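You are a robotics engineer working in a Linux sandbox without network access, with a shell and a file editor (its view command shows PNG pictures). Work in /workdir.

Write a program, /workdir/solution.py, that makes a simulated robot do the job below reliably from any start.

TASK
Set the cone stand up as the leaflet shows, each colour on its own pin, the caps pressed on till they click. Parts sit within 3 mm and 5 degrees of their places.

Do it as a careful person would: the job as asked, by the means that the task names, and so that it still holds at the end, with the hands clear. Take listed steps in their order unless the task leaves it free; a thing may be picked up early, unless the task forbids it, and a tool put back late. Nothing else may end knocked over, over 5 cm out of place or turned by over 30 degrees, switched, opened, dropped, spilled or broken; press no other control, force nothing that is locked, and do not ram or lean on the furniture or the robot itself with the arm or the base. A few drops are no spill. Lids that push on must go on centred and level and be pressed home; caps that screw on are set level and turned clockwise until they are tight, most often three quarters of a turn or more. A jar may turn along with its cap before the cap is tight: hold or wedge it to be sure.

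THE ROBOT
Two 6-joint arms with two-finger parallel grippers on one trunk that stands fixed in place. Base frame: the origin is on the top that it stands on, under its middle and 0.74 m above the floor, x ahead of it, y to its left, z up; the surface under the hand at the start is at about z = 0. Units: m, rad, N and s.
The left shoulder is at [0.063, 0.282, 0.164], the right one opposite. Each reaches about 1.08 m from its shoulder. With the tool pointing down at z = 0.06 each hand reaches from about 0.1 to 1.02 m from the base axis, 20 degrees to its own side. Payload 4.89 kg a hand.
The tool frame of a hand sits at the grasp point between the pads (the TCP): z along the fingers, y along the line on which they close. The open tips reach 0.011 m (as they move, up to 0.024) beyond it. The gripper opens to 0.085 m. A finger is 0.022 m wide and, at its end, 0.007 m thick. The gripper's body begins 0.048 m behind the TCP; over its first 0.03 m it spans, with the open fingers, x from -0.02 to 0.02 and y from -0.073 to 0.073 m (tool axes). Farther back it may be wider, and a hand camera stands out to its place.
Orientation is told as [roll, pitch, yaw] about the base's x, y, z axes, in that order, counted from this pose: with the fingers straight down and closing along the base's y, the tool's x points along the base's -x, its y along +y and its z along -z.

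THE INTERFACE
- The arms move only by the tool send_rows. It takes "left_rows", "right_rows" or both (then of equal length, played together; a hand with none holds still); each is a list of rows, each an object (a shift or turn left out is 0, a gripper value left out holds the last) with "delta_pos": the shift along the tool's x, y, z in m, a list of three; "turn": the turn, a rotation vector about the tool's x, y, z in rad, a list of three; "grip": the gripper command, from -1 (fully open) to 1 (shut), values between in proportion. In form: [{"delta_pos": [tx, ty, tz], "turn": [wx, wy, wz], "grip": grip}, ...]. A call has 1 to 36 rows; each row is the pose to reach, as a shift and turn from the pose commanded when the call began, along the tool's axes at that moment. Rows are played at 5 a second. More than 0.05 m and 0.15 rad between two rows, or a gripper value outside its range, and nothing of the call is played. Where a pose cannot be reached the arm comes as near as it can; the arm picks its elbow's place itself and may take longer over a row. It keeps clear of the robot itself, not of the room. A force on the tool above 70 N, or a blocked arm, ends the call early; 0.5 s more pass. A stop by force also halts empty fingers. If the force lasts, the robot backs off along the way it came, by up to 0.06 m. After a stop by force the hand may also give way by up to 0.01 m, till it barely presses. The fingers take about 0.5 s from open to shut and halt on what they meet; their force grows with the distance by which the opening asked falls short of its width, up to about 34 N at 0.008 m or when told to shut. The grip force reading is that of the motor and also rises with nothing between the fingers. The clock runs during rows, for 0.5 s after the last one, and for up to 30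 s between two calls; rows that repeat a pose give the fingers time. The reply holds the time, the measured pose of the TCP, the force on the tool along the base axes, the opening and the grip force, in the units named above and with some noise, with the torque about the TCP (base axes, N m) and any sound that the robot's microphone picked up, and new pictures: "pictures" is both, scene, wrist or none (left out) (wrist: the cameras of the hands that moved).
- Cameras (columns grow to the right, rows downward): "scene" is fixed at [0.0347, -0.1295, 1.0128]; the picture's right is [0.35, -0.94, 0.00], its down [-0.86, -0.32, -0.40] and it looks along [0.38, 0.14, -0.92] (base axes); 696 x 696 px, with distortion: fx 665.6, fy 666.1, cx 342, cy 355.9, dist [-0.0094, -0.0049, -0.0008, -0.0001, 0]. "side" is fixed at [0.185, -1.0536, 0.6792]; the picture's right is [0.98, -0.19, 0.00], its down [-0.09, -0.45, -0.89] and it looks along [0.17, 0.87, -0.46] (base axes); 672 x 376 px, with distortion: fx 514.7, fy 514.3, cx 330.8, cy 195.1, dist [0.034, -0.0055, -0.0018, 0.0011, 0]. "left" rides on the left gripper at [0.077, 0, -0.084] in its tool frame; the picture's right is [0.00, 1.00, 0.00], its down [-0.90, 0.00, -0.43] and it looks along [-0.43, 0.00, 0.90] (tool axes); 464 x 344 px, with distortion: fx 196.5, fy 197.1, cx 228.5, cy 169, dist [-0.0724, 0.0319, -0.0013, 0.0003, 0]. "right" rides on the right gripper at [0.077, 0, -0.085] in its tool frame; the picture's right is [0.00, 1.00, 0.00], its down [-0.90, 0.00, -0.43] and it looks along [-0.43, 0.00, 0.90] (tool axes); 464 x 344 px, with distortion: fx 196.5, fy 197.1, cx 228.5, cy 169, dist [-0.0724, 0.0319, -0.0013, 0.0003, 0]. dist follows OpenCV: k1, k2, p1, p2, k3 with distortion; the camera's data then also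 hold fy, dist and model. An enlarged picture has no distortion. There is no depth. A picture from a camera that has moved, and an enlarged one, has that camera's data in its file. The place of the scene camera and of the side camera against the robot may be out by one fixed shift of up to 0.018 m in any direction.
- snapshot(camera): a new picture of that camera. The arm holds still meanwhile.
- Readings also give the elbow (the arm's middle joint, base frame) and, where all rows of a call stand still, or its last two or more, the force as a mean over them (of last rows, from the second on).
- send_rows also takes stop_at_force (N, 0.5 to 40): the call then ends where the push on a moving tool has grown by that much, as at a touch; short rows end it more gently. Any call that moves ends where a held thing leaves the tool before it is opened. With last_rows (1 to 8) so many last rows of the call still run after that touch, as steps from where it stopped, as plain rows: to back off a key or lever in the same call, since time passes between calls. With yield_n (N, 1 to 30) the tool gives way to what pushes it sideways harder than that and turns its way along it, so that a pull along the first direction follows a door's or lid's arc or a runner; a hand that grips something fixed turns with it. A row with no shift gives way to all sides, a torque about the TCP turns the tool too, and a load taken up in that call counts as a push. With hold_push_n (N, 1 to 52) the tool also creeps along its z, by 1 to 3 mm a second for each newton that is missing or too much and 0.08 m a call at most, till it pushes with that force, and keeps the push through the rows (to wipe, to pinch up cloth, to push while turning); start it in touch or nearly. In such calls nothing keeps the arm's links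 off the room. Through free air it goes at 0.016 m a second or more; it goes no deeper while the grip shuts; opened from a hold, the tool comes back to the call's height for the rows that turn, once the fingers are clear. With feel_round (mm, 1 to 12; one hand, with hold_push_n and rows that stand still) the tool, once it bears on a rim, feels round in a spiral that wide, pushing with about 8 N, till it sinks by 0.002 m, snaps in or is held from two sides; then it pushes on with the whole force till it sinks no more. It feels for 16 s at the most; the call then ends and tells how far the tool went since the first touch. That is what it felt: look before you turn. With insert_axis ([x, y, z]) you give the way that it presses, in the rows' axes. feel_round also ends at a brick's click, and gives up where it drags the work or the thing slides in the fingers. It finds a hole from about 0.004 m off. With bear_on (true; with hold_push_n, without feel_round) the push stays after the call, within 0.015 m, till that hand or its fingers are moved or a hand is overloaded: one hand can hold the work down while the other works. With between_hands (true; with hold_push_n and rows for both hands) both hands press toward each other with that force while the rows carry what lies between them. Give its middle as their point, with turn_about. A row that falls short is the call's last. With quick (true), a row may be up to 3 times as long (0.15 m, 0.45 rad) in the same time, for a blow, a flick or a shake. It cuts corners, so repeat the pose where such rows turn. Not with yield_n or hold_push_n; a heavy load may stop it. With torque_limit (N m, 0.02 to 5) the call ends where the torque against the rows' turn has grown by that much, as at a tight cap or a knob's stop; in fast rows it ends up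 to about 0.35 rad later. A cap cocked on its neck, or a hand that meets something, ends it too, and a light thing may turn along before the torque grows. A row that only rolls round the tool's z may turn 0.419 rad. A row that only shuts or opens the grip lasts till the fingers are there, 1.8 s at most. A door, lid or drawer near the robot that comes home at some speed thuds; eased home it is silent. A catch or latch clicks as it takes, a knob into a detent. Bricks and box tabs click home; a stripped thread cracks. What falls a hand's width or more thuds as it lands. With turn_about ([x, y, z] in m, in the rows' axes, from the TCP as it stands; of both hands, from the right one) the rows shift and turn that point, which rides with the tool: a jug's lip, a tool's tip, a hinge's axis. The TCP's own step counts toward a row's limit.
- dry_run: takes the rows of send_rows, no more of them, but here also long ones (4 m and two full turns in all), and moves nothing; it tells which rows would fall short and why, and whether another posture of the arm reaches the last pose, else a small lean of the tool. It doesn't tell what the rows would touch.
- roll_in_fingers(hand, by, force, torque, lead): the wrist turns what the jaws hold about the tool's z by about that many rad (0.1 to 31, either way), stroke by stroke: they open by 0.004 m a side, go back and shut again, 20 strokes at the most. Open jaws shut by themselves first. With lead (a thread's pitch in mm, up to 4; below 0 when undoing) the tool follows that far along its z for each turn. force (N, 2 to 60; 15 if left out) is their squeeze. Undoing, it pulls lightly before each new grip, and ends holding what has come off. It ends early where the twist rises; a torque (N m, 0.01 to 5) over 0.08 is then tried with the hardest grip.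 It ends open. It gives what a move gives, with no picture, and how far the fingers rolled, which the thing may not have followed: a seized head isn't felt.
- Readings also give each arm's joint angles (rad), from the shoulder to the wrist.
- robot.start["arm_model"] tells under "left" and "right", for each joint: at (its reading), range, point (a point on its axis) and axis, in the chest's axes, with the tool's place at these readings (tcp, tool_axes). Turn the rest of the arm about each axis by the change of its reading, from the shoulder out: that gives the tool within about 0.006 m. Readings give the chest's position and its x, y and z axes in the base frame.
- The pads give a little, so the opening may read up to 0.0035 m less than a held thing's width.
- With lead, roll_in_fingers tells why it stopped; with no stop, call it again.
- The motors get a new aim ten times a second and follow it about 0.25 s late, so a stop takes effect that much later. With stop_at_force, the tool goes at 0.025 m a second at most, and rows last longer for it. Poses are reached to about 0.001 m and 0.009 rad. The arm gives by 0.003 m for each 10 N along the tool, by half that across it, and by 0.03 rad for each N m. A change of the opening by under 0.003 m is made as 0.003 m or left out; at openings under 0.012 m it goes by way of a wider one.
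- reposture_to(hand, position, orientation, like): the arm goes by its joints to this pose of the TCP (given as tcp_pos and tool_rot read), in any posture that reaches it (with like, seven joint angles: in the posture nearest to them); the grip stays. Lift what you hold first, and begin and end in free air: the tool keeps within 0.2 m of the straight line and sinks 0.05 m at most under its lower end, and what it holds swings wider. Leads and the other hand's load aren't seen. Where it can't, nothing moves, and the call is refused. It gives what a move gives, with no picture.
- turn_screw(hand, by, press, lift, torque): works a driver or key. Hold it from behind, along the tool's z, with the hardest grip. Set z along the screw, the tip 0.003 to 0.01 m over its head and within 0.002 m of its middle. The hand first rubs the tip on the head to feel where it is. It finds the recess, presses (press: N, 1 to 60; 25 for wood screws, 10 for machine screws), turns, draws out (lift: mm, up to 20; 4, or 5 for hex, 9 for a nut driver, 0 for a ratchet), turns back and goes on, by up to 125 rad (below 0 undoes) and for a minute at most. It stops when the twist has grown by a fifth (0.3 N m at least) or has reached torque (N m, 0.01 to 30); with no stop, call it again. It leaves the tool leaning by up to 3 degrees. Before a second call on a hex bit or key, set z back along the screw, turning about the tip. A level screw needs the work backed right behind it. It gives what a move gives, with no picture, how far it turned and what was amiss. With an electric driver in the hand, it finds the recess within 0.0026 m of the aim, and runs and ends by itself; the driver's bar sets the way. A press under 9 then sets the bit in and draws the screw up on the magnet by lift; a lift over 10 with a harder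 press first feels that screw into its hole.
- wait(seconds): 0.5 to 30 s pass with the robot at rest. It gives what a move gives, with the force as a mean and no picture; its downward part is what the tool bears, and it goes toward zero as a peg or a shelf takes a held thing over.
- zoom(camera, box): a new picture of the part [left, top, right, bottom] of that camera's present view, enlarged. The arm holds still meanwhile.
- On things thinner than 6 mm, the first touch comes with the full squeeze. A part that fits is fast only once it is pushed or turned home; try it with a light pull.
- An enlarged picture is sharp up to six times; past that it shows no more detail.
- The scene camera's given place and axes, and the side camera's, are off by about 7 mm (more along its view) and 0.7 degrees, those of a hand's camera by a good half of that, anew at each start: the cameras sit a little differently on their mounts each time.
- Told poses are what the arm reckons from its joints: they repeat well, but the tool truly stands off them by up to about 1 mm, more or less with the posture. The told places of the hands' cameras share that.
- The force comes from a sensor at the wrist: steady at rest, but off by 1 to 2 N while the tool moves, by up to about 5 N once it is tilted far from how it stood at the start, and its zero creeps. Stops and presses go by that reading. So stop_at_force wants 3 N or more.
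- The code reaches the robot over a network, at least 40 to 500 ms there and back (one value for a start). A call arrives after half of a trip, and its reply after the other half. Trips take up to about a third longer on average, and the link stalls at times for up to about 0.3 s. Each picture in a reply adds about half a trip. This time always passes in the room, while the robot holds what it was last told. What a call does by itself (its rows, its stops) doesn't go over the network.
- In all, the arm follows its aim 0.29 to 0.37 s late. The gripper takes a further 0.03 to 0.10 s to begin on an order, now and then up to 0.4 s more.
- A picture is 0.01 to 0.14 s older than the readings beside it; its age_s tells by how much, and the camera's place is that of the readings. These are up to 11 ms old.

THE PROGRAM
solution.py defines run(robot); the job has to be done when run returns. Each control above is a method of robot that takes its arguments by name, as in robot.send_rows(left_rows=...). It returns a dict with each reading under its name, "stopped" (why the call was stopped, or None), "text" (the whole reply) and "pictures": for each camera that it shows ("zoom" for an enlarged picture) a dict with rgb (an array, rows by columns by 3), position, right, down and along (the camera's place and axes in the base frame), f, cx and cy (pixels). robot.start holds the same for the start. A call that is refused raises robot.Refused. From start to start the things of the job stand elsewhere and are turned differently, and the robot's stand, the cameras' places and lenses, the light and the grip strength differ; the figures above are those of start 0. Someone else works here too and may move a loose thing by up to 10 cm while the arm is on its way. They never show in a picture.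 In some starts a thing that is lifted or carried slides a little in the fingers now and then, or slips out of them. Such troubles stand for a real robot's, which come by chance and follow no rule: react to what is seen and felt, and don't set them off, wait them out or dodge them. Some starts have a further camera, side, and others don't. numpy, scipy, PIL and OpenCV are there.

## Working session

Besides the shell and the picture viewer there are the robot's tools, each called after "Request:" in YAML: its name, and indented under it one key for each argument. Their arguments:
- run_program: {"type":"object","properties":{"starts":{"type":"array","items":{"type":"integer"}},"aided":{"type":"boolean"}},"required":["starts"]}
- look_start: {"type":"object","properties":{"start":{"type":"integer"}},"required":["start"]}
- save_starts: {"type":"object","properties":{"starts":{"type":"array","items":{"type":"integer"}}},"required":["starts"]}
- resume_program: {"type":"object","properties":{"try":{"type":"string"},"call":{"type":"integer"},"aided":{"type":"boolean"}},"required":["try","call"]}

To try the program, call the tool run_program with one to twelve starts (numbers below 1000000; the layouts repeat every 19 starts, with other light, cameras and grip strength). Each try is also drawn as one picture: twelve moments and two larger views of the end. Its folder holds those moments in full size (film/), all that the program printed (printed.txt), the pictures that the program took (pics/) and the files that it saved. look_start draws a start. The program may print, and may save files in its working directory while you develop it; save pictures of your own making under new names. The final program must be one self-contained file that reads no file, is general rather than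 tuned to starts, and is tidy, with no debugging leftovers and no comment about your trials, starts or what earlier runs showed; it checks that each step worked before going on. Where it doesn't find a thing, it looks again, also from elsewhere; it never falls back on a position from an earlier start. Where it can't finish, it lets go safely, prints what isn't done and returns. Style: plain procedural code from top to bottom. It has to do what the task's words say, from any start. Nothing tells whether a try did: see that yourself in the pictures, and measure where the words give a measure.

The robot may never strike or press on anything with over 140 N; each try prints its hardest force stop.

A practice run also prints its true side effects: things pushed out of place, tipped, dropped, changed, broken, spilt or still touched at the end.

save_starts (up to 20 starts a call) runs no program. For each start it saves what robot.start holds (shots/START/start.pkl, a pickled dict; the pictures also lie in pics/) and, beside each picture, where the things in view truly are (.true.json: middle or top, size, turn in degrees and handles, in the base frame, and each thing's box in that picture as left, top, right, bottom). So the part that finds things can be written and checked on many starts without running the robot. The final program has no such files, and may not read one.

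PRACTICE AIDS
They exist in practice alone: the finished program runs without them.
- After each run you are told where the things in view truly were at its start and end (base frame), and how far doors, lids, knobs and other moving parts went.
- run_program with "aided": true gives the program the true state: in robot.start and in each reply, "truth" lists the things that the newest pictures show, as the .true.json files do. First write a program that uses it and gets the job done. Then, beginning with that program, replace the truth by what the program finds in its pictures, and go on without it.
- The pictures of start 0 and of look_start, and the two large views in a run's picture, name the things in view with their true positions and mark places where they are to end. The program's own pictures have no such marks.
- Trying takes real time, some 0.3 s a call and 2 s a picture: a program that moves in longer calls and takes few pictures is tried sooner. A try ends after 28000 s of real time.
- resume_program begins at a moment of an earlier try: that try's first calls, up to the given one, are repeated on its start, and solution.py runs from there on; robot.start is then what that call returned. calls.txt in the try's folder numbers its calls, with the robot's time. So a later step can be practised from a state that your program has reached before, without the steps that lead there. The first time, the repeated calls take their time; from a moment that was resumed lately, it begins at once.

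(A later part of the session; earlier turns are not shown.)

Request:
run_program:
  starts: [105,106,107,108,109,110,111,112,113,114,115,116]

```text
start 105: the program ran to its end; ended at 1072 s after 666 calls; force stops 0; side effects: none; picture: runs/032_start105/film.png
truly, at the start (base frame, m): stand base middle [0.351, -0.05, 0.073], turned -86.0 degrees; cone holder middle [0.095, -0.045, 0.021], turned 92.0 degrees; red thread cone middle [0.301, -0.386, 0.057], turned -71.0 degrees; cone holder middle [0.316, 0.319, 0.021], turned 101.0 degrees; teal thread cone middle [0.204, -0.204, 0.057], turned -103.0 degrees; cone holder middle [0.508, -0.013, 0.021], turned 90.0 degrees; yellow thread cone middle [0.604, -0.106, 0.057], turned -16.0 degrees; square mast middle [0.178, 0.074, 0.006], turned 71.0 degrees; thread guide middle [0.41, 0.257, 0.022], turned 109.0 degrees; cone cap middle [0.432, -0.226, 0.007], turned 65.0 degrees; cone cap middle [0.404, -0.315, 0.007], turned 6.0 degrees; cone cap middle [0.095, -0.299, 0.007], turned -36.0 degrees; leaflet middle [0.585, 0.26, 0.133], turned -90.0 degrees; press spindle middle [0.348, -0.55, 0.069], turned -90.0 degrees
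truly, at the end (base frame, m): stand base middle [0.351, -0.05, 0.073], turned -86.0 degrees; red thread cone middle [0.327, 0.03, 0.079], turned -78.0 degrees; cone holder middle [0.327, 0.03, 0.039], turned 129.0 degrees; teal thread cone middle [0.333, -0.052, 0.079], turned -50.0 degrees; cone holder middle [0.339, -0.133, 0.039], turned 122.0 degrees; yellow thread cone middle [0.34, -0.132, 0.079], turned 104.0 degrees; square mast middle [0.395, -0.047, 0.143], turned 94.0 degrees; thread guide middle [0.395, -0.046, 0.265], turned 95.0 degrees; cone cap middle [0.333, -0.051, 0.142], turned 61.0 degrees; cone cap middle [0.327, 0.031, 0.142], turned 34.0 degrees; cone cap middle [0.339, -0.133, 0.142], turned -12.0 degrees; leaflet middle [0.585, 0.26, 0.133], turned -90.0 degrees
the yellow cone slipped out of the right hand; trying again
The cone stand is set up.

start 106: the program ran to its end; ended at 1304 s after 758 calls; force stops 0; side effects: none; picture: runs/032_start106/film.png
truly, at the start (base frame, m): stand base middle [0.349, -0.078, 0.073], turned -91.0 degrees; cone holder middle [0.164, 0.24, 0.021], turned -16.0 degrees; red thread cone middle [0.214, -0.428, 0.057], turned -27.0 degrees; cone holder middle [0.351, 0.251, 0.021], turned -59.0 degrees; teal thread cone middle [0.309, -0.323, 0.057], turned 13.0 degrees; cone holder middle [0.347, 0.169, 0.021], turned -103.0 degrees; yellow thread cone middle [0.161, -0.054, 0.057], turned 166.0 degrees; square mast middle [0.242, -0.001, 0.006], turned 51.0 degrees; thread guide middle [0.458, 0.179, 0.022], turned -89.0 degrees; cone cap middle [0.097, -0.207, 0.007], turned 125.0 degrees; cone cap middle [0.416, -0.35, 0.007], turned 65.0 degrees; cone cap middle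 [0.171, -0.16, 0.007], turned 78.0 degrees; leaflet middle [0.609, 0.291, 0.133], turned -89.0 degrees; press spindle middle [0.398, -0.55, 0.069], turned -90.0 degrees; punch die middle [0.288, -0.505, 0.015], turned -90.0 degrees
truly, at the end (base frame, m): stand base middle [0.349, -0.078, 0.073], turned -91.0 degrees; cone holder middle [0.329, -0.16, 0.039], turned 9.0 degrees; red thread cone middle [0.333, 0.004, 0.079], turned 15.0 degrees; cone holder middle [0.331, -0.078, 0.039], turned -67.0 degrees; teal thread cone middle [0.33, -0.078, 0.079], turned 131.0 degrees; cone holder middle [0.333, 0.004, 0.039], turned -133.0 degrees; yellow thread cone middle [0.331, -0.16, 0.079], turned 166.0 degrees; square mast middle [0.393, -0.079, 0.143], turned -91.0 degrees; thread guide middle [0.393, -0.079, 0.265], turned -92.0 degrees; cone cap middle [0.331, -0.078, 0.142], turned -156.0 degrees; cone cap middle [0.329, -0.16, 0.142], turned -38.0 degrees; cone cap middle [0.332, 0.004, 0.142], turned 105.0 degrees; press spindle middle [0.398, -0.55, 0.069], turned -90.0 degrees; leaflet middle [0.609, 0.291, 0.133], turned -89.0 degrees
the holder is not where it was; trying again
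the holder slipped out of the right hand; trying again
The cone stand is set up.

start 107: the program ran to its end; ended at 841 s after 593 calls; force stops 0; side effects: none; picture: runs/032_start107/film.png
truly, at the start (base frame, m): stand base middle [0.333, 0.025, 0.073], turned -74.0 degrees; cone holder middle [0.111, 0.185, 0.021], turned -23.0 degrees; red thread cone middle [0.144, -0.241, 0.057], turned -178.0 degrees; cone holder middle [0.196, 0.216, 0.021], turned 89.0 degrees; teal thread cone middle [0.494, -0.075, 0.057], turned -58.0 degrees; cone holder middle [0.23, 0.335, 0.021], turned 22.0 degrees; yellow thread cone middle [0.465, -0.261, 0.057], turned 89.0 degrees; square mast middle [0.198, 0.045, 0.006], turned 56.0 degrees; thread guide middle [0.408, 0.302, 0.022], turned 63.0 degrees; cone cap middle [0.139, 0.067, 0.007], turned -61.0 degrees; cone cap middle [0.374, -0.162, 0.007], turned 93.0 degrees; cone cap middle [0.104, -0.022, 0.007], turned -82.0 degrees; leaflet middle [0.585, 0.31, 0.133], turned -90.0 degrees
truly, at the end (base frame, m): stand base middle [0.333, 0.025, 0.073], turned -74.0 degrees; cone holder middle [0.293, 0.099, 0.039], turned 25.0 degrees; red thread cone middle [0.294, 0.098, 0.079], turned 33.0 degrees; cone holder middle [0.316, 0.02, 0.039], turned 15.0 degrees; teal thread cone middle [0.316, 0.018, 0.079], turned 44.0 degrees; cone holder middle [0.338, -0.059, 0.039], turned -56.0 degrees; yellow thread cone middle [0.338, -0.059, 0.079], turned 78.0 degrees; square mast middle [0.375, 0.037, 0.143], turned -74.0 degrees; thread guide middle [0.375, 0.037, 0.265], turned -74.0 degrees; cone cap middle [0.338, -0.059, 0.142], turned 51.0 degrees; cone cap middle [0.293,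 0.099, 0.142], turned -70.0 degrees; cone cap middle [0.316, 0.02, 0.142], turned -17.0 degrees; leaflet middle [0.585, 0.31, 0.133], turned -90.0 degrees; press spindle middle [0.348, -0.5, 0.069], turned -90.0 degrees
The cone stand is set up.

start 108: the program ran to its end; ended at 821 s after 634 calls; force stops 0; side effects: none; picture: runs/032_start108/film.png
truly, at the start (base frame, m): stand base middle [0.388, -0.002, 0.073], turned -84.0 degrees; cone holder middle [0.325, 0.4, 0.021], turned 44.0 degrees; red thread cone middle [0.523, -0.31, 0.057], turned 79.0 degrees; cone holder middle [0.193, 0.326, 0.021], turned 46.0 degrees; teal thread cone middle [0.151, -0.135, 0.057], turned -136.0 degrees; cone holder middle [0.387, 0.238, 0.021], turned 157.0 degrees; yellow thread cone middle [0.553, -0.199, 0.057], turned 167.0 degrees; square mast middle [0.225, 0.082, 0.006], turned 44.0 degrees; thread guide middle [0.466, 0.273, 0.022], turned -91.0 degrees; cone cap middle [0.338, -0.315, 0.007], turned 63.0 degrees; cone cap middle [0.546, -0.017, 0.007], turned -15.0 degrees; cone cap middle [0.183, -0.267, 0.007], turned -167.0 degrees; leaflet middle [0.613, 0.318, 0.133], turned -90.0 degrees; press spindle middle [0.398, -0.5, 0.069], turned -90.0 degrees; punch die middle [0.288, -0.455, 0.015], turned -90.0 degrees; cup die middle [0.288, -0.53, 0.01], turned -90.0 degrees
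truly, at the end (base frame, m): stand base middle [0.388, -0.002, 0.073], turned -84.0 degrees; cone holder middle [0.361, 0.077, 0.039], turned 130.0 degrees; red thread cone middle [0.362, 0.077, 0.079], turned 92.0 degrees; cone holder middle [0.379, -0.086, 0.039], turned 19.0 degrees; teal thread cone middle [0.37, -0.005, 0.079], turned 151.0 degrees; cone holder middle [0.371, -0.004, 0.039], turned 162.0 degrees; yellow thread cone middle [0.379, -0.084, 0.079], turned -178.0 degrees; square mast middle [0.432, 0.003, 0.143], turned -84.0 degrees; thread guide middle [0.432, 0.002, 0.265], turned -84.0 degrees; cone cap middle [0.362, 0.077, 0.142], turned 31.0 degrees; cone cap middle [0.37, -0.004, 0.142], turned 21.0 degrees; cone cap middle [0.379, -0.086, 0.142], turned -136.0 degrees; leaflet middle [0.613, 0.318, 0.133], turned -90.0 degrees; press spindle middle [0.398, -0.5, 0.069], turned -90.0 degrees
the fingers met something on their way to the mast; trying again
The cone stand is set up.

start 109: the program ran to its end; ended at 842 s after 600 calls; force stops 0; side effects: none; picture: runs/032_start109/film.png
truly, at the start (base frame, m): stand base middle [0.565, -0.083, 0.073], turned 168.0 degrees; cone holder middle [0.286, 0.155, 0.021], turned 87.0 degrees; red thread cone middle [0.231, -0.248, 0.057], turned 51.0 degrees; cone holder middle [0.404, 0.265, 0.021], turned 154.0 degrees; teal thread cone middle [0.382, -0.177, 0.057], turned -93.0 degrees; cone holder middle [0.302, 0.012, 0.021], turned 15.0 degrees; yellow thread cone middle [0.405, -0.288, 0.057], turned -40.0 degrees; square mast middle [0.216, -0.027, 0.006], turned 55.0 degrees; thread guide middle [0.423, 0.111, 0.022], turned 56.0 degrees; cone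 cap middle [0.288, -0.073, 0.007], turned 2.0 degrees; cone cap middle [0.56, -0.278, 0.007], turned -162.0 degrees; cone cap middle [0.279, 0.08, 0.007], turned 135.0 degrees; leaflet middle [0.619, 0.303, 0.133], turned -91.0 degrees
truly, at the end (base frame, m): stand base middle [0.565, -0.083, 0.073], turned 168.0 degrees; cone holder middle [0.488, -0.048, 0.039], turned -162.0 degrees; red thread cone middle [0.648, -0.081, 0.079], turned 84.0 degrees; cone holder middle [0.568, -0.065, 0.039], turned -93.0 degrees; teal thread cone middle [0.567, -0.066, 0.079], turned -33.0 degrees; cone holder middle [0.649, -0.083, 0.039], turned -130.0 degrees; yellow thread cone middle [0.488, -0.047, 0.079], turned -10.0 degrees; square mast middle [0.556, -0.126, 0.143], turned -12.0 degrees; thread guide middle [0.556, -0.126, 0.265], turned -13.0 degrees; cone cap middle [0.568, -0.065, 0.142], turned -7.0 degrees; cone cap middle [0.649, -0.082, 0.142], turned -15.0 degrees; cone cap middle [0.488, -0.048, 0.142], turned -73.0 degrees; press spindle middle [0.398, -0.55, 0.069], turned -90.0 degrees
The cone stand is set up.

start 110: the program ran to its end; ended at 894 s after 629 calls; force stops 0; side effects: none; picture: runs/032_start110/film.png
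truly, at the start (base frame, m): stand base middle [0.409, 0.02, 0.073], turned -97.0 degrees; cone holder middle [0.363, 0.243, 0.021], turned -45.0 degrees; red thread cone middle [0.391, -0.292, 0.057], turned 103.0 degrees; cone holder middle [0.178, 0.261, 0.021], turned -165.0 degrees; teal thread cone middle [0.171, 0.048, 0.057], turned 143.0 degrees; cone holder middle [0.568, -0.021, 0.021], turned -172.0 degrees; yellow thread cone middle [0.434, -0.194, 0.057], turned 158.0 degrees; square mast middle [0.248, 0.095, 0.006], turned 56.0 degrees; thread guide middle [0.288, 0.368, 0.022], turned -164.0 degrees; cone cap middle [0.291, 0.066, 0.007], turned 156.0 degrees; cone cap middle [0.335, -0.161, 0.007], turned -166.0 degrees; cone cap middle [0.571, -0.131, 0.007], turned -178.0 degrees; leaflet middle [0.615, 0.407, 0.133], turned -94.0 degrees; press spindle middle [0.398, -0.45, 0.069], turned -90.0 degrees; punch die middle [0.288, -0.405, 0.015], turned -90.0 degrees
truly, at the end (base frame, m): stand base middle [0.409, 0.02, 0.073], turned -97.0 degrees; cone holder middle [0.401, 0.103, 0.039], turned 45.0 degrees; red thread cone middle [0.4, 0.102, 0.079], turned 158.0 degrees; cone holder middle [0.391, 0.022, 0.039], turned -126.0 degrees; teal thread cone middle [0.391, 0.021, 0.079], turned 30.0 degrees; cone holder middle [0.381, -0.059, 0.039], turned 161.0 degrees; yellow thread cone middle [0.381, -0.058, 0.079], turned 154.0 degrees; square mast middle [0.452, 0.014, 0.143], turned -97.0 degrees; thread guide middle [0.452, 0.014, 0.265], turned 83.0 degrees; cone cap middle [0.401, 0.104, 0.142], turned -168.0 degrees; cone cap middle [0.381, -0.059, 0.142], turned 27.0 degrees; cone cap middle [0.391, 0.022, 0.142], turned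 -80.0 degrees; press spindle middle [0.398, -0.45, 0.069], turned -90.0 degrees; leaflet middle [0.615, 0.407, 0.133], turned -94.0 degrees; punch die middle [0.288, -0.405, 0.015], turned -90.0 degrees; press frame middle [0.408, -0.61, 0.073], turned -90.0 degrees
the cap is not where it was; trying again
The cone stand is set up.

start 111: the program ran to its end; ended at 914 s after 620 calls; force stops 0; side effects: none; picture: runs/032_start111/film.png
truly, at the start (base frame, m): stand base middle [0.396, 0.116, 0.073], turned 1.0 degrees; cone holder middle [0.22, 0.326, 0.021], turned 6.0 degrees; red thread cone middle [0.352, -0.153, 0.057], turned -170.0 degrees; cone holder middle [0.356, 0.269, 0.021], turned -27.0 degrees; teal thread cone middle [0.241, -0.041, 0.057], turned -92.0 degrees; cone holder middle [0.084, 0.096, 0.021], turned 115.0 degrees; yellow thread cone middle [0.207, -0.146, 0.057], turned 69.0 degrees; square mast middle [0.21, 0.134, 0.006], turned 67.0 degrees; thread guide middle [0.429, 0.319, 0.022], turned -94.0 degrees; cone cap middle [0.331, -0.236, 0.007], turned -178.0 degrees; cone cap middle [0.508, -0.051, 0.007], turned -68.0 degrees; cone cap middle [0.393, -0.054, 0.007], turned -109.0 degrees; leaflet middle [0.569, 0.438, 0.133], turned -93.0 degrees; press spindle middle [0.348, -0.4, 0.069], turned -90.0 degrees
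truly, at the end (base frame, m): stand base middle [0.396, 0.116, 0.073], turned 1.0 degrees; cone holder middle [0.396, 0.097, 0.039], turned -86.0 degrees; red thread cone middle [0.313, 0.098, 0.079], turned -137.0 degrees; cone holder middle [0.477, 0.098, 0.039], turned -8.0 degrees; teal thread cone middle [0.395, 0.098, 0.079], turned -76.0 degrees; cone holder middle [0.314, 0.097, 0.039], turned -174.0 degrees; yellow thread cone middle [0.478, 0.099, 0.079], turned 123.0 degrees; square mast middle [0.395, 0.16, 0.143], turned 1.0 degrees; thread guide middle [0.395, 0.16, 0.265], turned 1.0 degrees; cone cap middle [0.314, 0.097, 0.142], turned 61.0 degrees; cone cap middle [0.478, 0.099, 0.142], turned -121.0 degrees; cone cap middle [0.396, 0.098, 0.142], turned -126.0 degrees; press spindle middle [0.348, -0.4, 0.069], turned -90.0 degrees; leaflet middle [0.569, 0.438, 0.133], turned -93.0 degrees
the teal cone is not where it was; trying again
The cone stand is set up.

start 112: the program ran to its end; ended at 895 s after 621 calls; force stops 0; side effects: none; picture: runs/032_start112/film.png
truly, at the start (base frame, m): stand base middle [0.359, -0.018, 0.073], turned -90.0 degrees; cone holder middle [0.369, 0.32, 0.021], turned 11.0 degrees; red thread cone middle [0.173, -0.044, 0.057], turned -14.0 degrees; cone holder middle [0.295, 0.157, 0.021], turned -88.0 degrees; teal thread cone middle [0.281, -0.405, 0.057], turned -76.0 degrees; cone holder middle [0.512, -0.109, 0.021], turned -99.0 degrees; yellow thread cone middle [0.535, -0.206, 0.057], turned 110.0 degrees; square mast middle [0.244, -0.03, 0.006], turned 55.0 degrees; thread guide middle [0.48, 0.219, 0.022], turned -73.0 degrees; cone cap middle [0.218, 0.159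, 0.007], turned -95.0 degrees; cone cap middle [0.187, -0.218, 0.007], turned -52.0 degrees; cone cap middle [0.334, -0.302, 0.007], turned -166.0 degrees; leaflet middle [0.635, 0.26, 0.133], turned -90.0 degrees
truly, at the end (base frame, m): stand base middle [0.359, -0.018, 0.073], turned -90.0 degrees; cone holder middle [0.341, 0.063, 0.039], turned 70.0 degrees; red thread cone middle [0.34, 0.063, 0.079], turned -107.0 degrees; cone holder middle [0.34, -0.018, 0.039], turned 171.0 degrees; teal thread cone middle [0.34, -0.019, 0.079], turned 63.0 degrees; cone holder middle [0.34, -0.1, 0.039], turned 136.0 degrees; yellow thread cone middle [0.339, -0.099, 0.079], turned 90.0 degrees; square mast middle [0.402, -0.018, 0.143], turned 90.0 degrees; thread guide middle [0.402, -0.019, 0.265], turned -89.0 degrees; cone cap middle [0.341, 0.064, 0.142], turned 146.0 degrees; cone cap middle [0.341, -0.018, 0.142], turned -49.0 degrees; cone cap middle [0.341, -0.1, 0.142], turned -17.0 degrees; leaflet middle [0.635, 0.26, 0.133], turned -90.0 degrees; press spindle middle [0.398, -0.55, 0.069], turned -90.0 degrees
the red cone is not where it was; trying again
The cone stand is set up.

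start 113: the program ran to its end; ended at 811 s after 595 calls; force stops 0; side effects: none; picture: runs/032_start113/film.png
truly, at the start (base frame, m): stand base middle [0.357, 0.071, 0.073], turned -83.0 degrees; cone holder middle [0.235, 0.353, 0.021], turned -21.0 degrees; red thread cone middle [0.461, -0.216, 0.057], turned 43.0 degrees; cone holder middle [0.338, 0.372, 0.021], turned -104.0 degrees; teal thread cone middle [0.182, 0.187, 0.057], turned 106.0 degrees; cone holder middle [0.397, 0.29, 0.021], turned -72.0 degrees; yellow thread cone middle [0.496, -0.102, 0.057], turned -67.0 degrees; square mast middle [0.249, 0.103, 0.006], turned 59.0 degrees; thread guide middle [0.467, 0.357, 0.022], turned -84.0 degrees; cone cap middle [0.288, -0.114, 0.007], turned 139.0 degrees; cone cap middle [0.112, 0.079, 0.007], turned -83.0 degrees; cone cap middle [0.308, -0.331, 0.007], turned -97.0 degrees; leaflet middle [0.633, 0.344, 0.133], turned -90.0 degrees
truly, at the end (base frame, m): stand base middle [0.357, 0.071, 0.073], turned -83.0 degrees; cone holder middle [0.349, -0.012, 0.039], turned -134.0 degrees; red thread cone middle [0.327, 0.15, 0.079], turned 85.0 degrees; cone holder middle [0.339, 0.068, 0.039], turned -61.0 degrees; teal thread cone middle [0.34, 0.068, 0.079], turned 33.0 degrees; cone holder middle [0.329, 0.15, 0.039], turned -17.0 degrees; yellow thread cone middle [0.349, -0.011, 0.079], turned -109.0 degrees; square mast middle [0.401, 0.076, 0.143], turned -173.0 degrees; thread guide middle [0.401, 0.076, 0.265], turned 98.0 degrees; cone cap middle [0.349, -0.013, 0.142], turned -48.0 degrees; cone cap middle [0.329, 0.15, 0.142], turned 49.0 degrees; cone cap middle [0.339, 0.068, 0.142],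 turned -59.0 degrees; press spindle middle [0.398, -0.45, 0.069], turned -90.0 degrees; leaflet middle [0.633, 0.344, 0.133], turned -90.0 degrees; punch die middle [0.288, -0.405, 0.015], turned -90.0 degrees; press frame middle [0.408, -0.61, 0.073], turned -90.0 degrees
The cone stand is set up.

start 114: the program ran to its end; ended at 1026 s after 644 calls; force stops 0; side effects: none; picture: runs/032_start114/film.png
truly, at the start (base frame, m): stand base middle [0.353, 0.01, 0.073], turned -90.0 degrees; cone holder middle [0.092, 0.195, 0.021], turned -113.0 degrees; red thread cone middle [0.517, -0.029, 0.057], turned -141.0 degrees; cone holder middle [0.316, 0.291, 0.021], turned -27.0 degrees; teal thread cone middle [0.111, -0.031, 0.057], turned -62.0 degrees; cone holder middle [0.438, 0.181, 0.021], turned -85.0 degrees; yellow thread cone middle [0.266, -0.274, 0.057], turned 65.0 degrees; square mast middle [0.214, -0.033, 0.006], turned 68.0 degrees; thread guide middle [0.419, 0.393, 0.022], turned 66.0 degrees; cone cap middle [0.493, 0.046, 0.007], turned -91.0 degrees; cone cap middle [0.487, -0.18, 0.007], turned 73.0 degrees; cone cap middle [0.42, -0.164, 0.007], turned -101.0 degrees; leaflet middle [0.585, 0.31, 0.133], turned -90.0 degrees; press spindle middle [0.348, -0.5, 0.069], turned -90.0 degrees
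truly, at the end (base frame, m): stand base middle [0.353, 0.01, 0.073], turned -90.0 degrees; cone holder middle [0.335, -0.073, 0.039], turned -130.0 degrees; red thread cone middle [0.334, 0.091, 0.079], turned -136.0 degrees; cone holder middle [0.335, 0.092, 0.039], turned -12.0 degrees; teal thread cone middle [0.336, 0.01, 0.079], turned -143.0 degrees; cone holder middle [0.336, 0.01, 0.039], turned -1.0 degrees; yellow thread cone middle [0.334, -0.073, 0.079], turned 69.0 degrees; square mast middle [0.397, 0.009, 0.143], turned -90.0 degrees; thread guide middle [0.397, 0.01, 0.265], turned -90.0 degrees; cone cap middle [0.335, -0.072, 0.142], turned -80.0 degrees; cone cap middle [0.335, 0.092, 0.142], turned 45.0 degrees; cone cap middle [0.335, 0.01, 0.142], turned 70.0 degrees; leaflet middle [0.585, 0.31, 0.133], turned -90.0 degrees; press spindle middle [0.348, -0.5, 0.069], turned -90.0 degrees
the holder is not where it was; trying again
The cone stand is set up.

start 115: the program ran to its end; ended at 884 s after 636 calls; force stops 0; side effects: none; picture: runs/032_start115/film.png
truly, at the start (base frame, m): stand base middle [0.363, 0.001, 0.073], turned -91.0 degrees; cone holder middle [0.385, 0.209, 0.021], turned -57.0 degrees; red thread cone middle [0.552, -0.124, 0.057], turned 151.0 degrees; cone holder middle [0.181, 0.211, 0.021], turned -105.0 degrees; teal thread cone middle [0.104, 0.022, 0.057], turned -175.0 degrees; cone holder middle [0.48, 0.002, 0.021], turned -166.0 degrees; yellow thread cone middle [0.238, -0.227, 0.057], turned -135.0 degrees; square mast middle [0.231, -0.014, 0.006], turned 69.0 degrees; thread guide middle [0.376, 0.395, 0.022], turned -107.0 degrees; cone cap middle [0.028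, -0.236, 0.007], turned 105.0 degrees; cone cap middle [0.127, 0.131, 0.007], turned -166.0 degrees; cone cap middle [0.344, -0.409, 0.007], turned -19.0 degrees; leaflet middle [0.585, 0.31, 0.133], turned -90.0 degrees; press spindle middle [0.348, -0.5, 0.069], turned -90.0 degrees
truly, at the end (base frame, m): stand base middle [0.363, 0.001, 0.073], turned -91.0 degrees; cone holder middle [0.346, 0.083, 0.039], turned -100.0 degrees; red thread cone middle [0.347, 0.082, 0.079], turned -136.0 degrees; cone holder middle [0.344, -0.081, 0.039], turned 159.0 degrees; teal thread cone middle [0.346, 0.001, 0.079], turned 83.0 degrees; cone holder middle [0.345, 0.001, 0.039], turned -177.0 degrees; yellow thread cone middle [0.344, -0.081, 0.079], turned -44.0 degrees; square mast middle [0.408, 0.0, 0.143], turned -91.0 degrees; thread guide middle [0.408, 0.001, 0.265], turned 89.0 degrees; cone cap middle [0.345, 0.001, 0.142], turned 143.0 degrees; cone cap middle [0.347, 0.083, 0.142], turned -127.0 degrees; cone cap middle [0.344, -0.081, 0.142], turned -138.0 degrees; leaflet middle [0.585, 0.31, 0.133], turned -90.0 degrees; press spindle middle [0.348, -0.5, 0.069], turned -90.0 degrees
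the yellow cone slipped out of the right hand; trying again
The cone stand is set up.

start 116: the program ran to its end; ended at 808 s after 595 calls; force stops 0; side effects: none; picture: runs/032_start116/film.png
truly, at the start (base frame, m): stand base middle [0.362, 0.012, 0.073], turned -81.0 degrees; cone holder middle [0.291, 0.341, 0.021], turned -123.0 degrees; red thread cone middle [0.4, -0.195, 0.057], turned -157.0 degrees; cone holder middle [0.383, 0.312, 0.021], turned -5.0 degrees; teal thread cone middle [0.605, -0.218, 0.057], turned 8.0 degrees; cone holder middle [0.173, 0.09, 0.021], turned 163.0 degrees; yellow thread cone middle [0.526, -0.071, 0.057], turned -43.0 degrees; square mast middle [0.248, 0.045, 0.006], turned 56.0 degrees; thread guide middle [0.471, 0.256, 0.022], turned -95.0 degrees; cone cap middle [0.207, -0.239, 0.007], turned 65.0 degrees; cone cap middle [0.303, -0.378, 0.007], turned -26.0 degrees; cone cap middle [0.465, -0.29, 0.007], turned 91.0 degrees; leaflet middle [0.615, 0.267, 0.133], turned -88.0 degrees; press spindle middle [0.398, -0.5, 0.069], turned -90.0 degrees
truly, at the end (base frame, m): stand base middle [0.362, 0.012, 0.073], turned -81.0 degrees; cone holder middle [0.344, 0.009, 0.039], turned -96.0 degrees; red thread cone middle [0.331, 0.091, 0.079], turned -169.0 degrees; cone holder middle [0.331, 0.09, 0.039], turned 79.0 degrees; teal thread cone middle [0.344, 0.01, 0.079], turned -9.0 degrees; cone holder middle [0.357, -0.072, 0.039], turned 85.0 degrees; yellow thread cone middle [0.357, -0.071, 0.079], turned -104.0 degrees; square mast middle [0.405, 0.019, 0.143], turned -171.0 degrees; thread guide middle [0.405, 0.019, 0.265], turned -81.0 degrees; cone cap middle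 [0.344, 0.009, 0.142], turned 96.0 degrees; cone cap middle [0.331, 0.09, 0.142], turned 155.0 degrees; cone cap middle [0.357, -0.072, 0.142], turned 64.0 degrees; leaflet middle [0.615, 0.267, 0.133], turned -88.0 degrees; press spindle middle [0.398, -0.5, 0.069], turned -90.0 degrees
The cone stand is set up.
```

View /workdir/runs/032_start106/film.png

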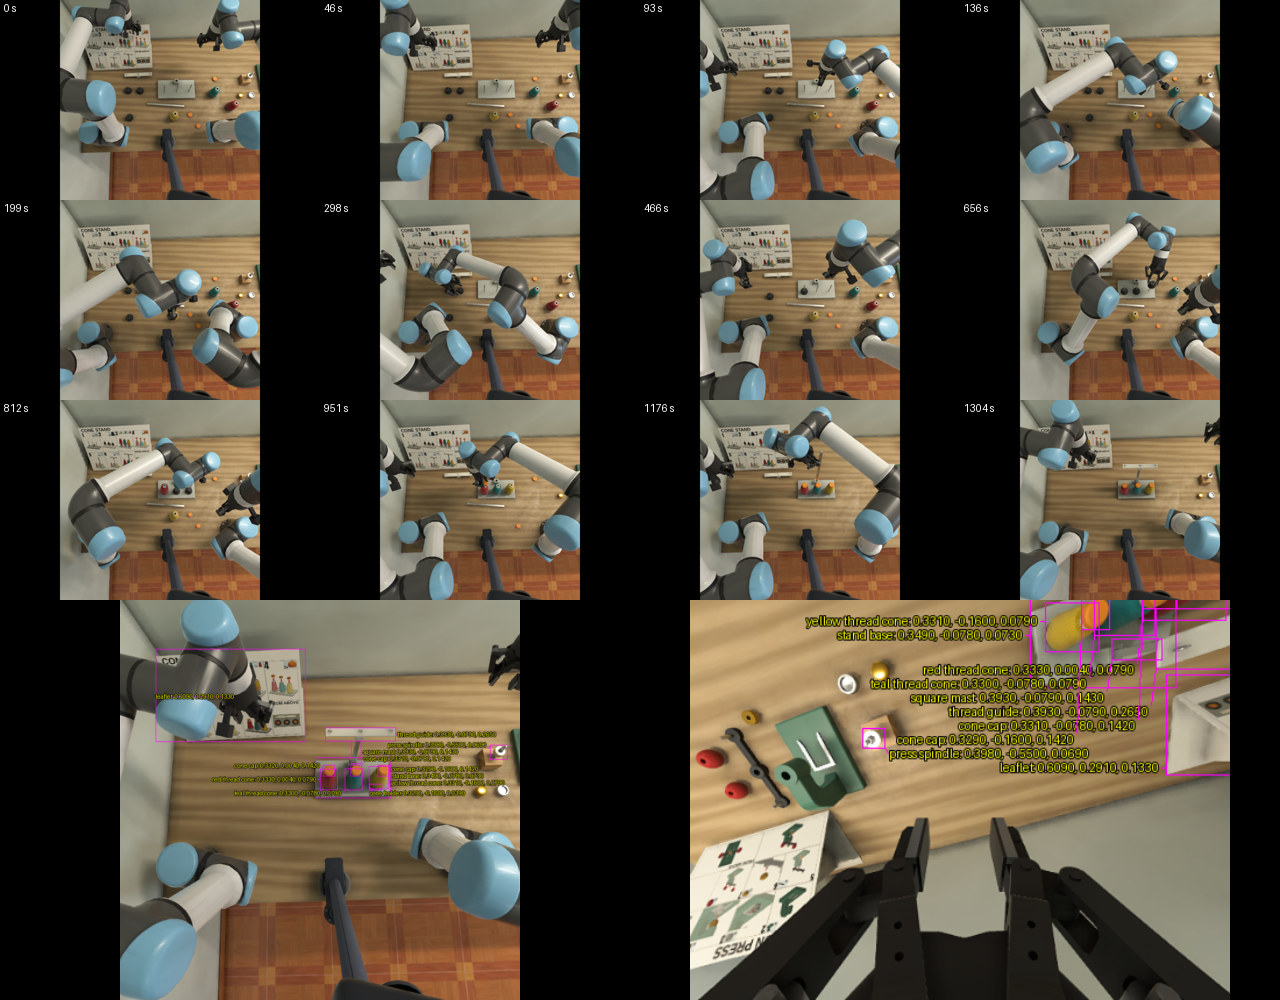

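```bash
cd /workdir && ls runs/032_start106 runs/032_start106/film && cat runs/032_start106/printed.txt && cmp solution.py runs/032_start106/solution.py && sed -n 1,3p runs/032_start106/calls.txt && grep -c . runs/032_start106/calls.txt
```

```text
runs/032_start106:
calls.txt
film
film.png
pics
printed.txt
solution.py

runs/032_start106/film:
00_0s.png
01_46s.png
02_93s.png
03_136s.png
04_199s.png
05_298s.png
06_466s.png
07_656s.png
08_812s.png
09_951s.png
10_1176s.png
11_1304s.png
the holder is not where it was; trying again
the holder slipped out of the right hand; trying again
The cone stand is set up.
1 1.8 s send_rows
2 4.3 s send_rows
3 6.0 s send_rows
758
```

```bash
cd /workdir && cat > dev/check032.py <<'EOF'
import numpy as np
D={
105:dict(b=(.351,-.05,-86),h=[(.327,.03),(.339,-.133)],c=[(.327,.03),(.333,-.052),(.34,-.132)],k=[(.333,-.051),(.327,.031),(.339,-.133)],m=(.395,-.047,94),g=(.395,-.046,95)),
106:dict(b=(.349,-.078,-91),h=[(.329,-.16),(.331,-.078),(.333,.004)],c=[(.333,.004),(.33,-.078),(.331,-.16)],k=[(.331,-.078),(.329,-.16),(.332,.004)],m=(.393,-.079,-91),g=(.393,-.079,-92)),
107:dict(b=(.333,.025,-74),h=[(.293,.099),(.316,.02),(.338,-.059)],c=[(.294,.098),(.316,.018),(.338,-.059)],k=[(.338,-.059),(.293,.099),(.316,.02)],m=(.375,.037,-74),g=(.375,.037,-74)),
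108:dict(b=(.388,-.002,-84),h=[(.361,.077),(.379,-.086),(.371,-.004)],c=[(.362,.077),(.37,-.005),(.379,-.084)],k=[(.362,.077),(.37,-.004),(.379,-.086)],m=(.432,.003,-84),g=(.432,.002,-84)),
109:dict(b=(.565,-.083,168),h=[(.488,-.048),(.568,-.065),(.649,-.083)],c=[(.648,-.081),(.567,-.066),(.488,-.047)],k=[(.568,-.065),(.649,-.082),(.488,-.048)],m=(.556,-.126,-12),g=(.556,-.126,-13)),
110:dict(b=(.409,.02,-97),h=[(.401,.103),(.391,.022),(.381,-.059)],c=[(.4,.102),(.391,.021),(.381,-.058)],k=[(.401,.104),(.381,-.059),(.391,.022)],m=(.452,.014,-97),g=(.452,.014,83)),
111:dict(b=(.396,.116,1),h=[(.396,.097),(.477,.098),(.314,.097)],c=[(.313,.098),(.395,.098),(.478,.099)],k=[(.314,.097),(.478,.099),(.396,.098)],m=(.395,.16,1),g=(.395,.16,1)),
112:dict(b=(.359,-.018,-90),h=[(.341,.063),(.34,-.018),(.34,-.1)],c=[(.34,.063),(.34,-.019),(.339,-.099)],k=[(.341,.064),(.341,-.018),(.341,-.1)],m=(.402,-.018,90),g=(.402,-.019,-89)),
113:dict(b=(.357,.071,-83),h=[(.349,-.012),(.339,.068),(.329,.15)],c=[(.327,.15),(.34,.068),(.349,-.011)],k=[(.349,-.013),(.329,.15),(.339,.068)],m=(.401,.076,-173),g=(.401,.076,98)),
114:dict(b=(.353,.01,-90),h=[(.335,-.073),(.335,.092),(.336,.01)],c=[(.334,.091),(.336,.01),(.334,-.073)],k=[(.335,-.072),(.335,.092),(.335,.01)],m=(.397,.009,-90),g=(.397,.01,-90)),
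115:dict(b=(.363,.001,-91),h=[(.346,.083),(.344,-.081),(.345,.001)],c=[(.347,.082),(.346,.001),(.344,-.081)],k=[(.345,.001),(.347,.083),(.344,-.081)],m=(.408,0,-91),g=(.408,.001,89)),
116:dict(b=(.362,.012,-81),h=[(.344,.009),(.331,.09),(.357,-.072)],c=[(.331,.091),(.344,.01),(.357,-.071)],k=[(.344,.009),(.331,.09),(.357,-.072)],m=(.405,.019,-171),g=(.405,.019,-81)),
}
pins=np.array([(-82,-18),(0,-18),(82,-18)])
for s,d in D.items():
    x,y,a=d['b'];r=np.radians(a);R=np.array([[np.cos(r),-np.sin(r)],[np.sin(r),np.cos(r)]])
    L=lambda p:(np.array(p[:2])-(x,y))@R*1000
    near=lambda ps:max(np.linalg.norm(pins-L(p),axis=1).min() for p in ps)
    cone=[np.linalg.norm(L(p)-q) for p,q in zip(d['c'],pins)]
    print(s,'holder %.1f'%near(d['h']),'cones',np.round(cone,1),'cap %.1f'%near(d['k']),'mast %.1f'%np.linalg.norm(L(d['m'])-(0,44)),(d['m'][2]-a+45)%90-45,'guide %.1f'%np.linalg.norm(L(d['g'])-(0,44)),(d['g'][2]-a+90)%180-90)
EOF
python3 dev/check032.py
python3 - <<'EOF'
import glob,cv2,numpy as np
ims=[]
for s in range(105,117):
    f=sorted(glob.glob(f'/workdir/runs/032_start{s}/film/*.png'))[-1]
    im=cv2.imread(f); h,w=im.shape[:2]
    c=im[int(.15*h):int(.7*h),int(.25*w):int(.85*w)]
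    c=cv2.resize(c,(400,366),interpolation=cv2.INTER_CUBIC)
    cv2.putText(c,str(s),(5,25),0,.8,(0,255,255),2)
    ims.append(c)
cv2.imwrite('/workdir/dev/ends032.png',np.vstack([np.hstack(ims[i:i+4]) for i in (0,4,8)]))
EOF
```

```text
105 holder 0.6 cones [0.6 0.7 1.6] cap 0.6 mast 0.1 0 guide 0.9 1
106 holder 0.7 cones [0.6 1.1 1.5] cap 0.7 mast 0.2 0 guide 0.2 -1
107 holder 0.4 cones [1.2 2.1 0.4] cap 0.4 mast 0.3 0 guide 0.3 0
108 holder 0.9 cones [0.8 1.1 1.5] cap 0.8 mast 0.5 0 guide 0.6 0
109 holder 0.8 cones [1.7 1.8 1.4] cap 0.8 mast 0.2 0 guide 0.2 -1
110 holder 0.6 cones [1.9 1.2 1.2] cap 0.4 mast 0.9 0 guide 0.9 0
111 holder 1.9 cones [1.9 1.3 0.5] cap 0.5 mast 0.2 0 guide 0.2 0
112 holder 1.0 cones [1.4 1.4 2.2] cap 0.0 mast 1.0 0 guide 1.4 1
113 holder 0.8 cones [2.1 1.2 1.6] cap 0.8 mast 0.5 0 guide 0.5 1
114 holder 1.0 cones [1.4 1.  1.4] cap 0.0 mast 1.0 0 guide 0.0 0
115 holder 0.5 cones [1.4 1.  0.5] cap 0.6 mast 1.0 0 guide 1.3 0
116 holder 0.4 cones [0.9 0.8 0.8] cap 0.4 mast 0.5 0 guide 0.5 0
```

View /workdir/dev/ends032.png

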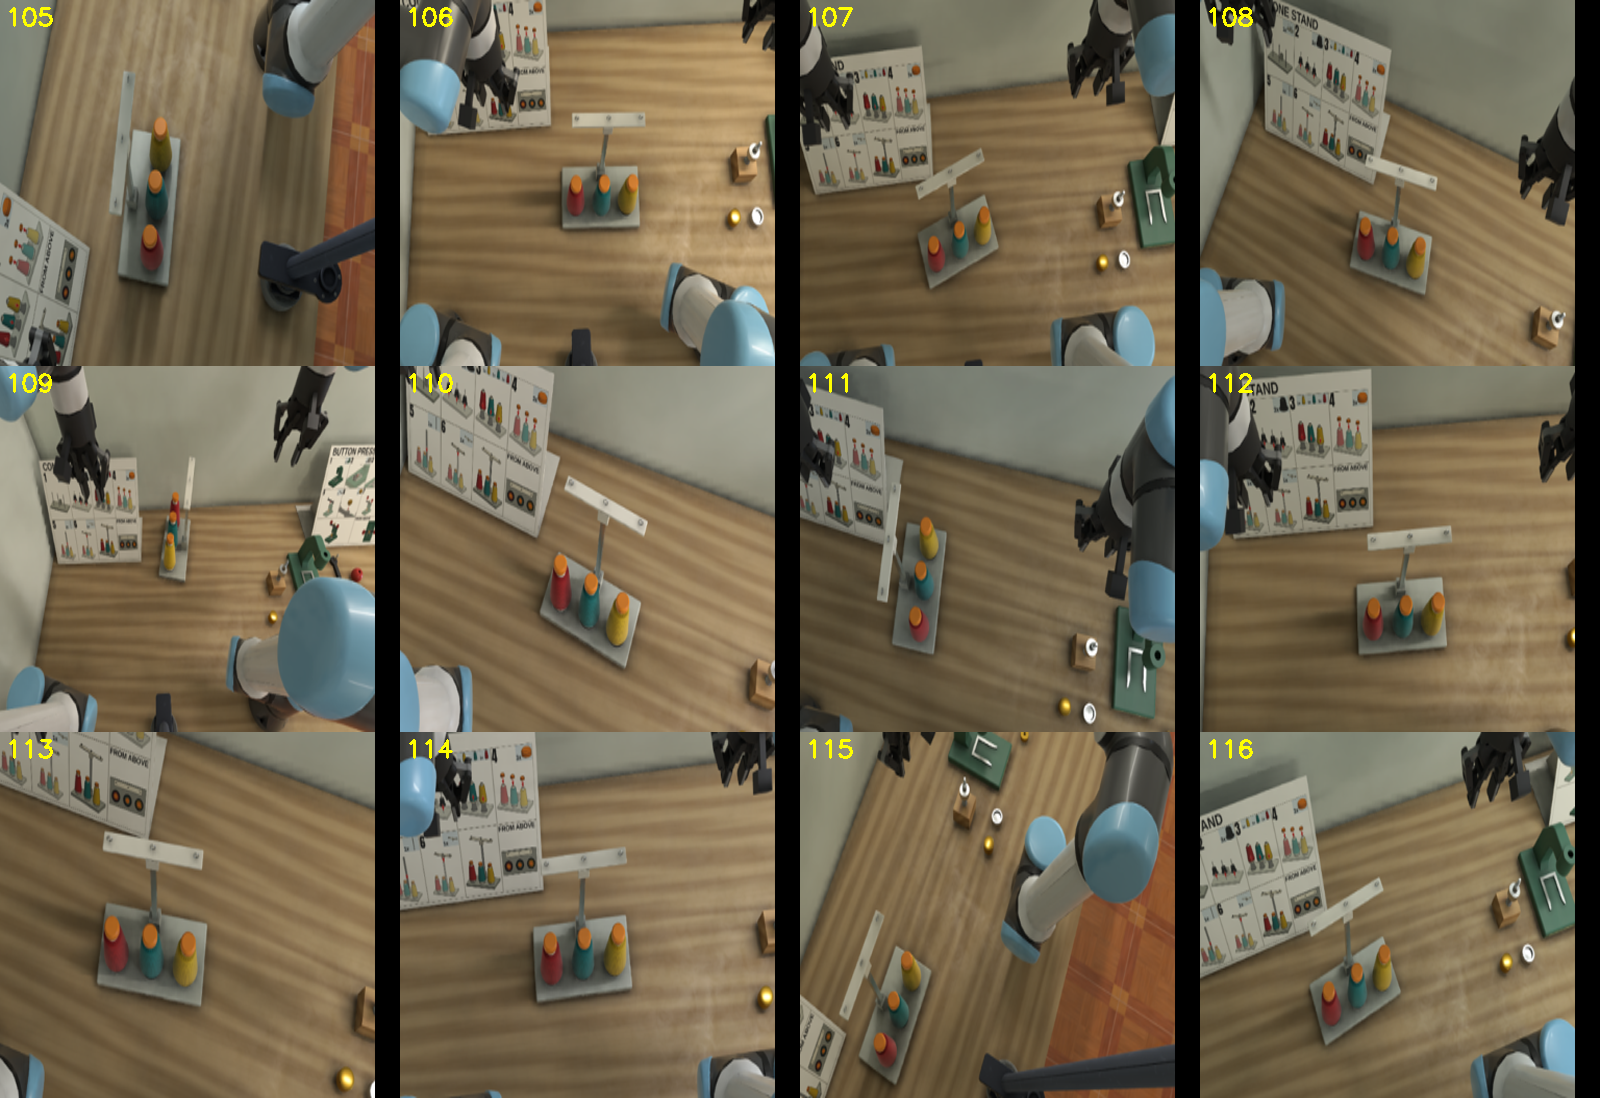

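```bash
cd /workdir && awk '{print}' runs/032_start108/calls.txt | sed -n '480,634p' | awk '{printf "%s:%s:%s  ", $1,$2,substr($4,1,4)} END{print ""}'; ls runs/032_start108/pics | tail -60 | tr '\n' ' '; grep -n "met something" -B40 -A25 solution.py | sed -n 1,110p
```

```text
480:616.2:zoom  481:616.4:zoom  482:617.9:send  483:618.0:dry_  484:618.9:send  485:621.1:send  486:622.6:send  487:622.6:zoom  488:622.8:zoom  489:623.8:send  490:626.6:send  491:626.7:zoom  492:627.6:send  493:630.2:send  494:631.6:send  495:633.1:send  496:633.2:dry_  497:637.1:send  498:637.2:dry_  499:640.2:send  500:640.2:zoom  501:640.4:dry_  502:643.2:send  503:643.4:dry_  504:644.6:send  505:648.9:send  506:650.2:send  507:650.3:zoom  508:654.0:send  509:654.1:dry_  510:658.8:send  511:658.9:dry_  512:662.3:send  513:662.4:zoom  514:662.5:dry_  515:664.6:send  516:664.7:zoom  517:688.6:send  518:688.7:dry_  519:690.2:send  520:690.3:dry_  521:691.2:send  522:694.3:send  523:695.8:send  524:696.0:zoom  525:696.2:zoom  526:697.1:send  527:700.0:send  528:700.0:zoom  529:701.0:send  530:703.7:send  531:704.9:send  532:706.4:send  533:707.5:send  534:707.6:zoom  535:708.5:send  536:708.6:zoom  537:709.5:send  538:709.5:zoom  539:709.9:dry_  540:711.4:send  541:716.9:send  542:717.8:send  543:718.9:send  544:718.9:zoom  545:719.8:send  546:719.9:zoom  547:720.8:send  548:720.9:zoom  549:721.1:zoom  550:722.5:send  551:723.4:send  552:724.2:send  553:725.1:send  554:726.0:send  555:726.1:zoom  556:726.1:zoom  557:727.4:send  558:727.4:zoom  559:728.3:send  560:728.4:zoom  561:729.3:send  562:729.4:zoom  563:730.5:send  564:731.4:send  565:732.2:send  566:733.1:send  567:734.0:send  568:737.5:send  569:738.3:send  570:739.2:send  571:740.1:send  572:741.0:send  573:741.9:send  574:749.7:send  575:751.4:send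  576:754.1:send  577:755.2:send  578:756.3:send  579:756.3:zoom  580:756.5:zoom  581:757.7:send  582:757.9:dry_  583:759.1:send  584:764.6:send  585:766.1:send  586:768.0:send  587:768.0:zoom  588:768.2:zoom  589:769.1:send  590:772.2:send  591:772.3:zoom  592:773.2:send  593:775.7:send  594:776.8:send  595:778.2:send  596:778.3:zoom  597:778.5:dry_  598:779.8:send  599:782.2:send  600:782.3:zoom  601:783.2:send  602:784.1:send  603:785.0:send  604:785.9:send  605:786.8:send  606:787.8:send  607:787.9:zoom  608:789.2:send  609:789.2:zoom  610:790.4:send  611:790.5:zoom  612:791.4:send  613:792.3:send  614:793.2:send  615:794.0:send  616:794.9:send  617:798.2:send  618:799.1:send  619:800.1:send  620:801.0:send  621:801.8:send  622:802.7:send  623:806.6:send  624:808.3:send  625:811.6:send  626:812.7:send  627:813.8:send  628:813.8:zoom  629:813.9:zoom  630:814.1:dry_  631:816.0:send  632:816.0:dry_  633:817.1:send  634:820.8:send  
555_zoom.json 555_zoom.png 561_zoom.json 561_zoom.png 564_zoom.json 564_zoom.png 573_zoom.json 573_zoom.png 574_zoom.json 574_zoom.png 577_zoom.json 577_zoom.png 583_zoom.json 583_zoom.png 585_zoom.json 585_zoom.png 587_zoom.json 587_zoom.png 593_zoom.json 593_zoom.png 595_zoom.json 595_zoom.png 597_zoom.json 597_zoom.png 598_zoom.json 598_zoom.png 605_zoom.json 605_zoom.png 606_zoom.json 606_zoom.png 608_zoom.json 608_zoom.png 610_zoom.json 610_zoom.png 612_zoom.json 612_zoom.png 629_zoom.json 629_zoom.png 630_zoom.json 630_zoom.png 638_zoom.json 638_zoom.png 639_zoom.json 639_zoom.png 642_zoom.json 642_zoom.png 647_zoom.json 647_zoom.png 651_zoom.json 651_zoom.png 658_zoom.json 658_zoom.png 660_zoom.json 660_zoom.png 662_zoom.json 662_zoom.png 680_zoom.json 680_zoom.png 681_zoom.json 681_zoom.png 1684-    raise Setback(reason)
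1685-
1686-
1687-def drag(job, part):
1688-    """Pulls a part that the fingers cannot get round into the open, pressing on it with their tips."""
1689-    for _, hand, course in drag_plans(job, part)[:8]:
1690-        set_opening(job, hand, 0)
1691-        if go_to(job, hand, course):
1692-            break
1693-    else:
1694-        raise Setback(f"no hand can get at the {name_of(part)}")
1695-    feel_down(job, hand, 0.1, 0.005, 5)
1696-    if feel_down(job, hand, tool(job, hand)[2, 3] - course[-1, 2, 3] + 0.012, 0.001, 4):
1697-        here = tool(job, hand)
1698-        way = line(here, shifted(here, course[-1, :3, 3] - course[-3, :3, 3]), 0.003)
1699-        play(job, hand, [here] * 4 + way, hold_push_n=5, insert_axis=(-here[2, :3]).tolist())
1700-    lose(part)
1701-    rise(job, hand, 0.12)
1702-
1703-
1704-def pick(job, part, seat):
1705-    """Takes a part from where it lies; one that the fingers do not get hold of is dragged elsewhere."""
1706-    part["attempts"] += 1
1707-    for plan in pick_plans(job, part, seat)[:8] if part["attempts"] % 5 else ():
1708-        set_opening(job, plan["hand"], plan["width"] + PICK_ROOM)
1709-        if go_to(job, plan["hand"], plan["run"]):
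1710-            break
1711-    else:
1712-        return drag(job, part)
1713-    hand, width, top = plan["hand"], plan["width"], plan["run"][0, 2, 3]
1714-    if refresh(job, [photograph(job, hand)]):
1715-        raise Setback("something has been moved")
1716-    part["pose"] = part["pose"] @ plan["turn"]
1717-    grasp = inverse(part["pose"]) @ plan["run"][-1]
1718-    for height, reach in ((0.045, 0.006), (0.0, 0.003)):
1719-        if not measure(job, part, [portrait(job, hand, part, 0.02)], ON_TABLE, reach, 12):
1720-            back_out(job, hand, part, top, f"the {name_of(part)} is not where it was")
1721-        target = shifted(part["pose"] @ grasp, height * UP)
1722-        settle(job, hand, pose((*target[:2, 3], tool(job, hand)[2, 3]), target[:3, :3]), tolerance=0.001)
1723-        if feel_down(job, hand, tool(job, hand)[2, 3] - target[2, 3], 0.005, 6):
1724:            back_out(job, hand, part, top, f"the fingers met something on their way to the {name_of(part)}")
1725-    set_opening(job, hand, 0)
1726-    if abs(opening_of(job, hand) - width) > 0.006:
1727-        set_opening(job, hand, width + PICK_ROOM)
1728-        back_out(job, hand, part, top, f"the fingers missed the {name_of(part)}")
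1729-    part.update(hand=hand, width=opening_of(job, hand), grip=inverse(tool(job, hand)) @ part["pose"],
1730-                direct=plan["direct"], bound_for=seat, attempts=0)
1731-    job["base_confirmed"] = False
1732-    rise(job, hand, top - tool(job, hand)[2, 3])
1733-
1734-
1735-def align(job, part, goal, height):
1736-    """Holds a part at a height over its goal."""
1737-    settle(job, part["hand"], goal @ pose(height * UP) @ inverse(part["grip"]), part["grip"][:3, 3], 0.0002)
1738-
1739-
1740-def height_over(part, goal):
1741-    return place(inverse(goal), part["pose"][:3, 3])[2]
1742-
1743-
1744-def lower(job, part, goal, height, step, force):
1745-    """Lowers a held part to a height over its goal; tells whether it met that force on the way."""
1746-    return feel_down(job, part["hand"], height_over(part, goal) - height, step, force)
1747-
1748-
1749-def let_go(job, part, room):
```

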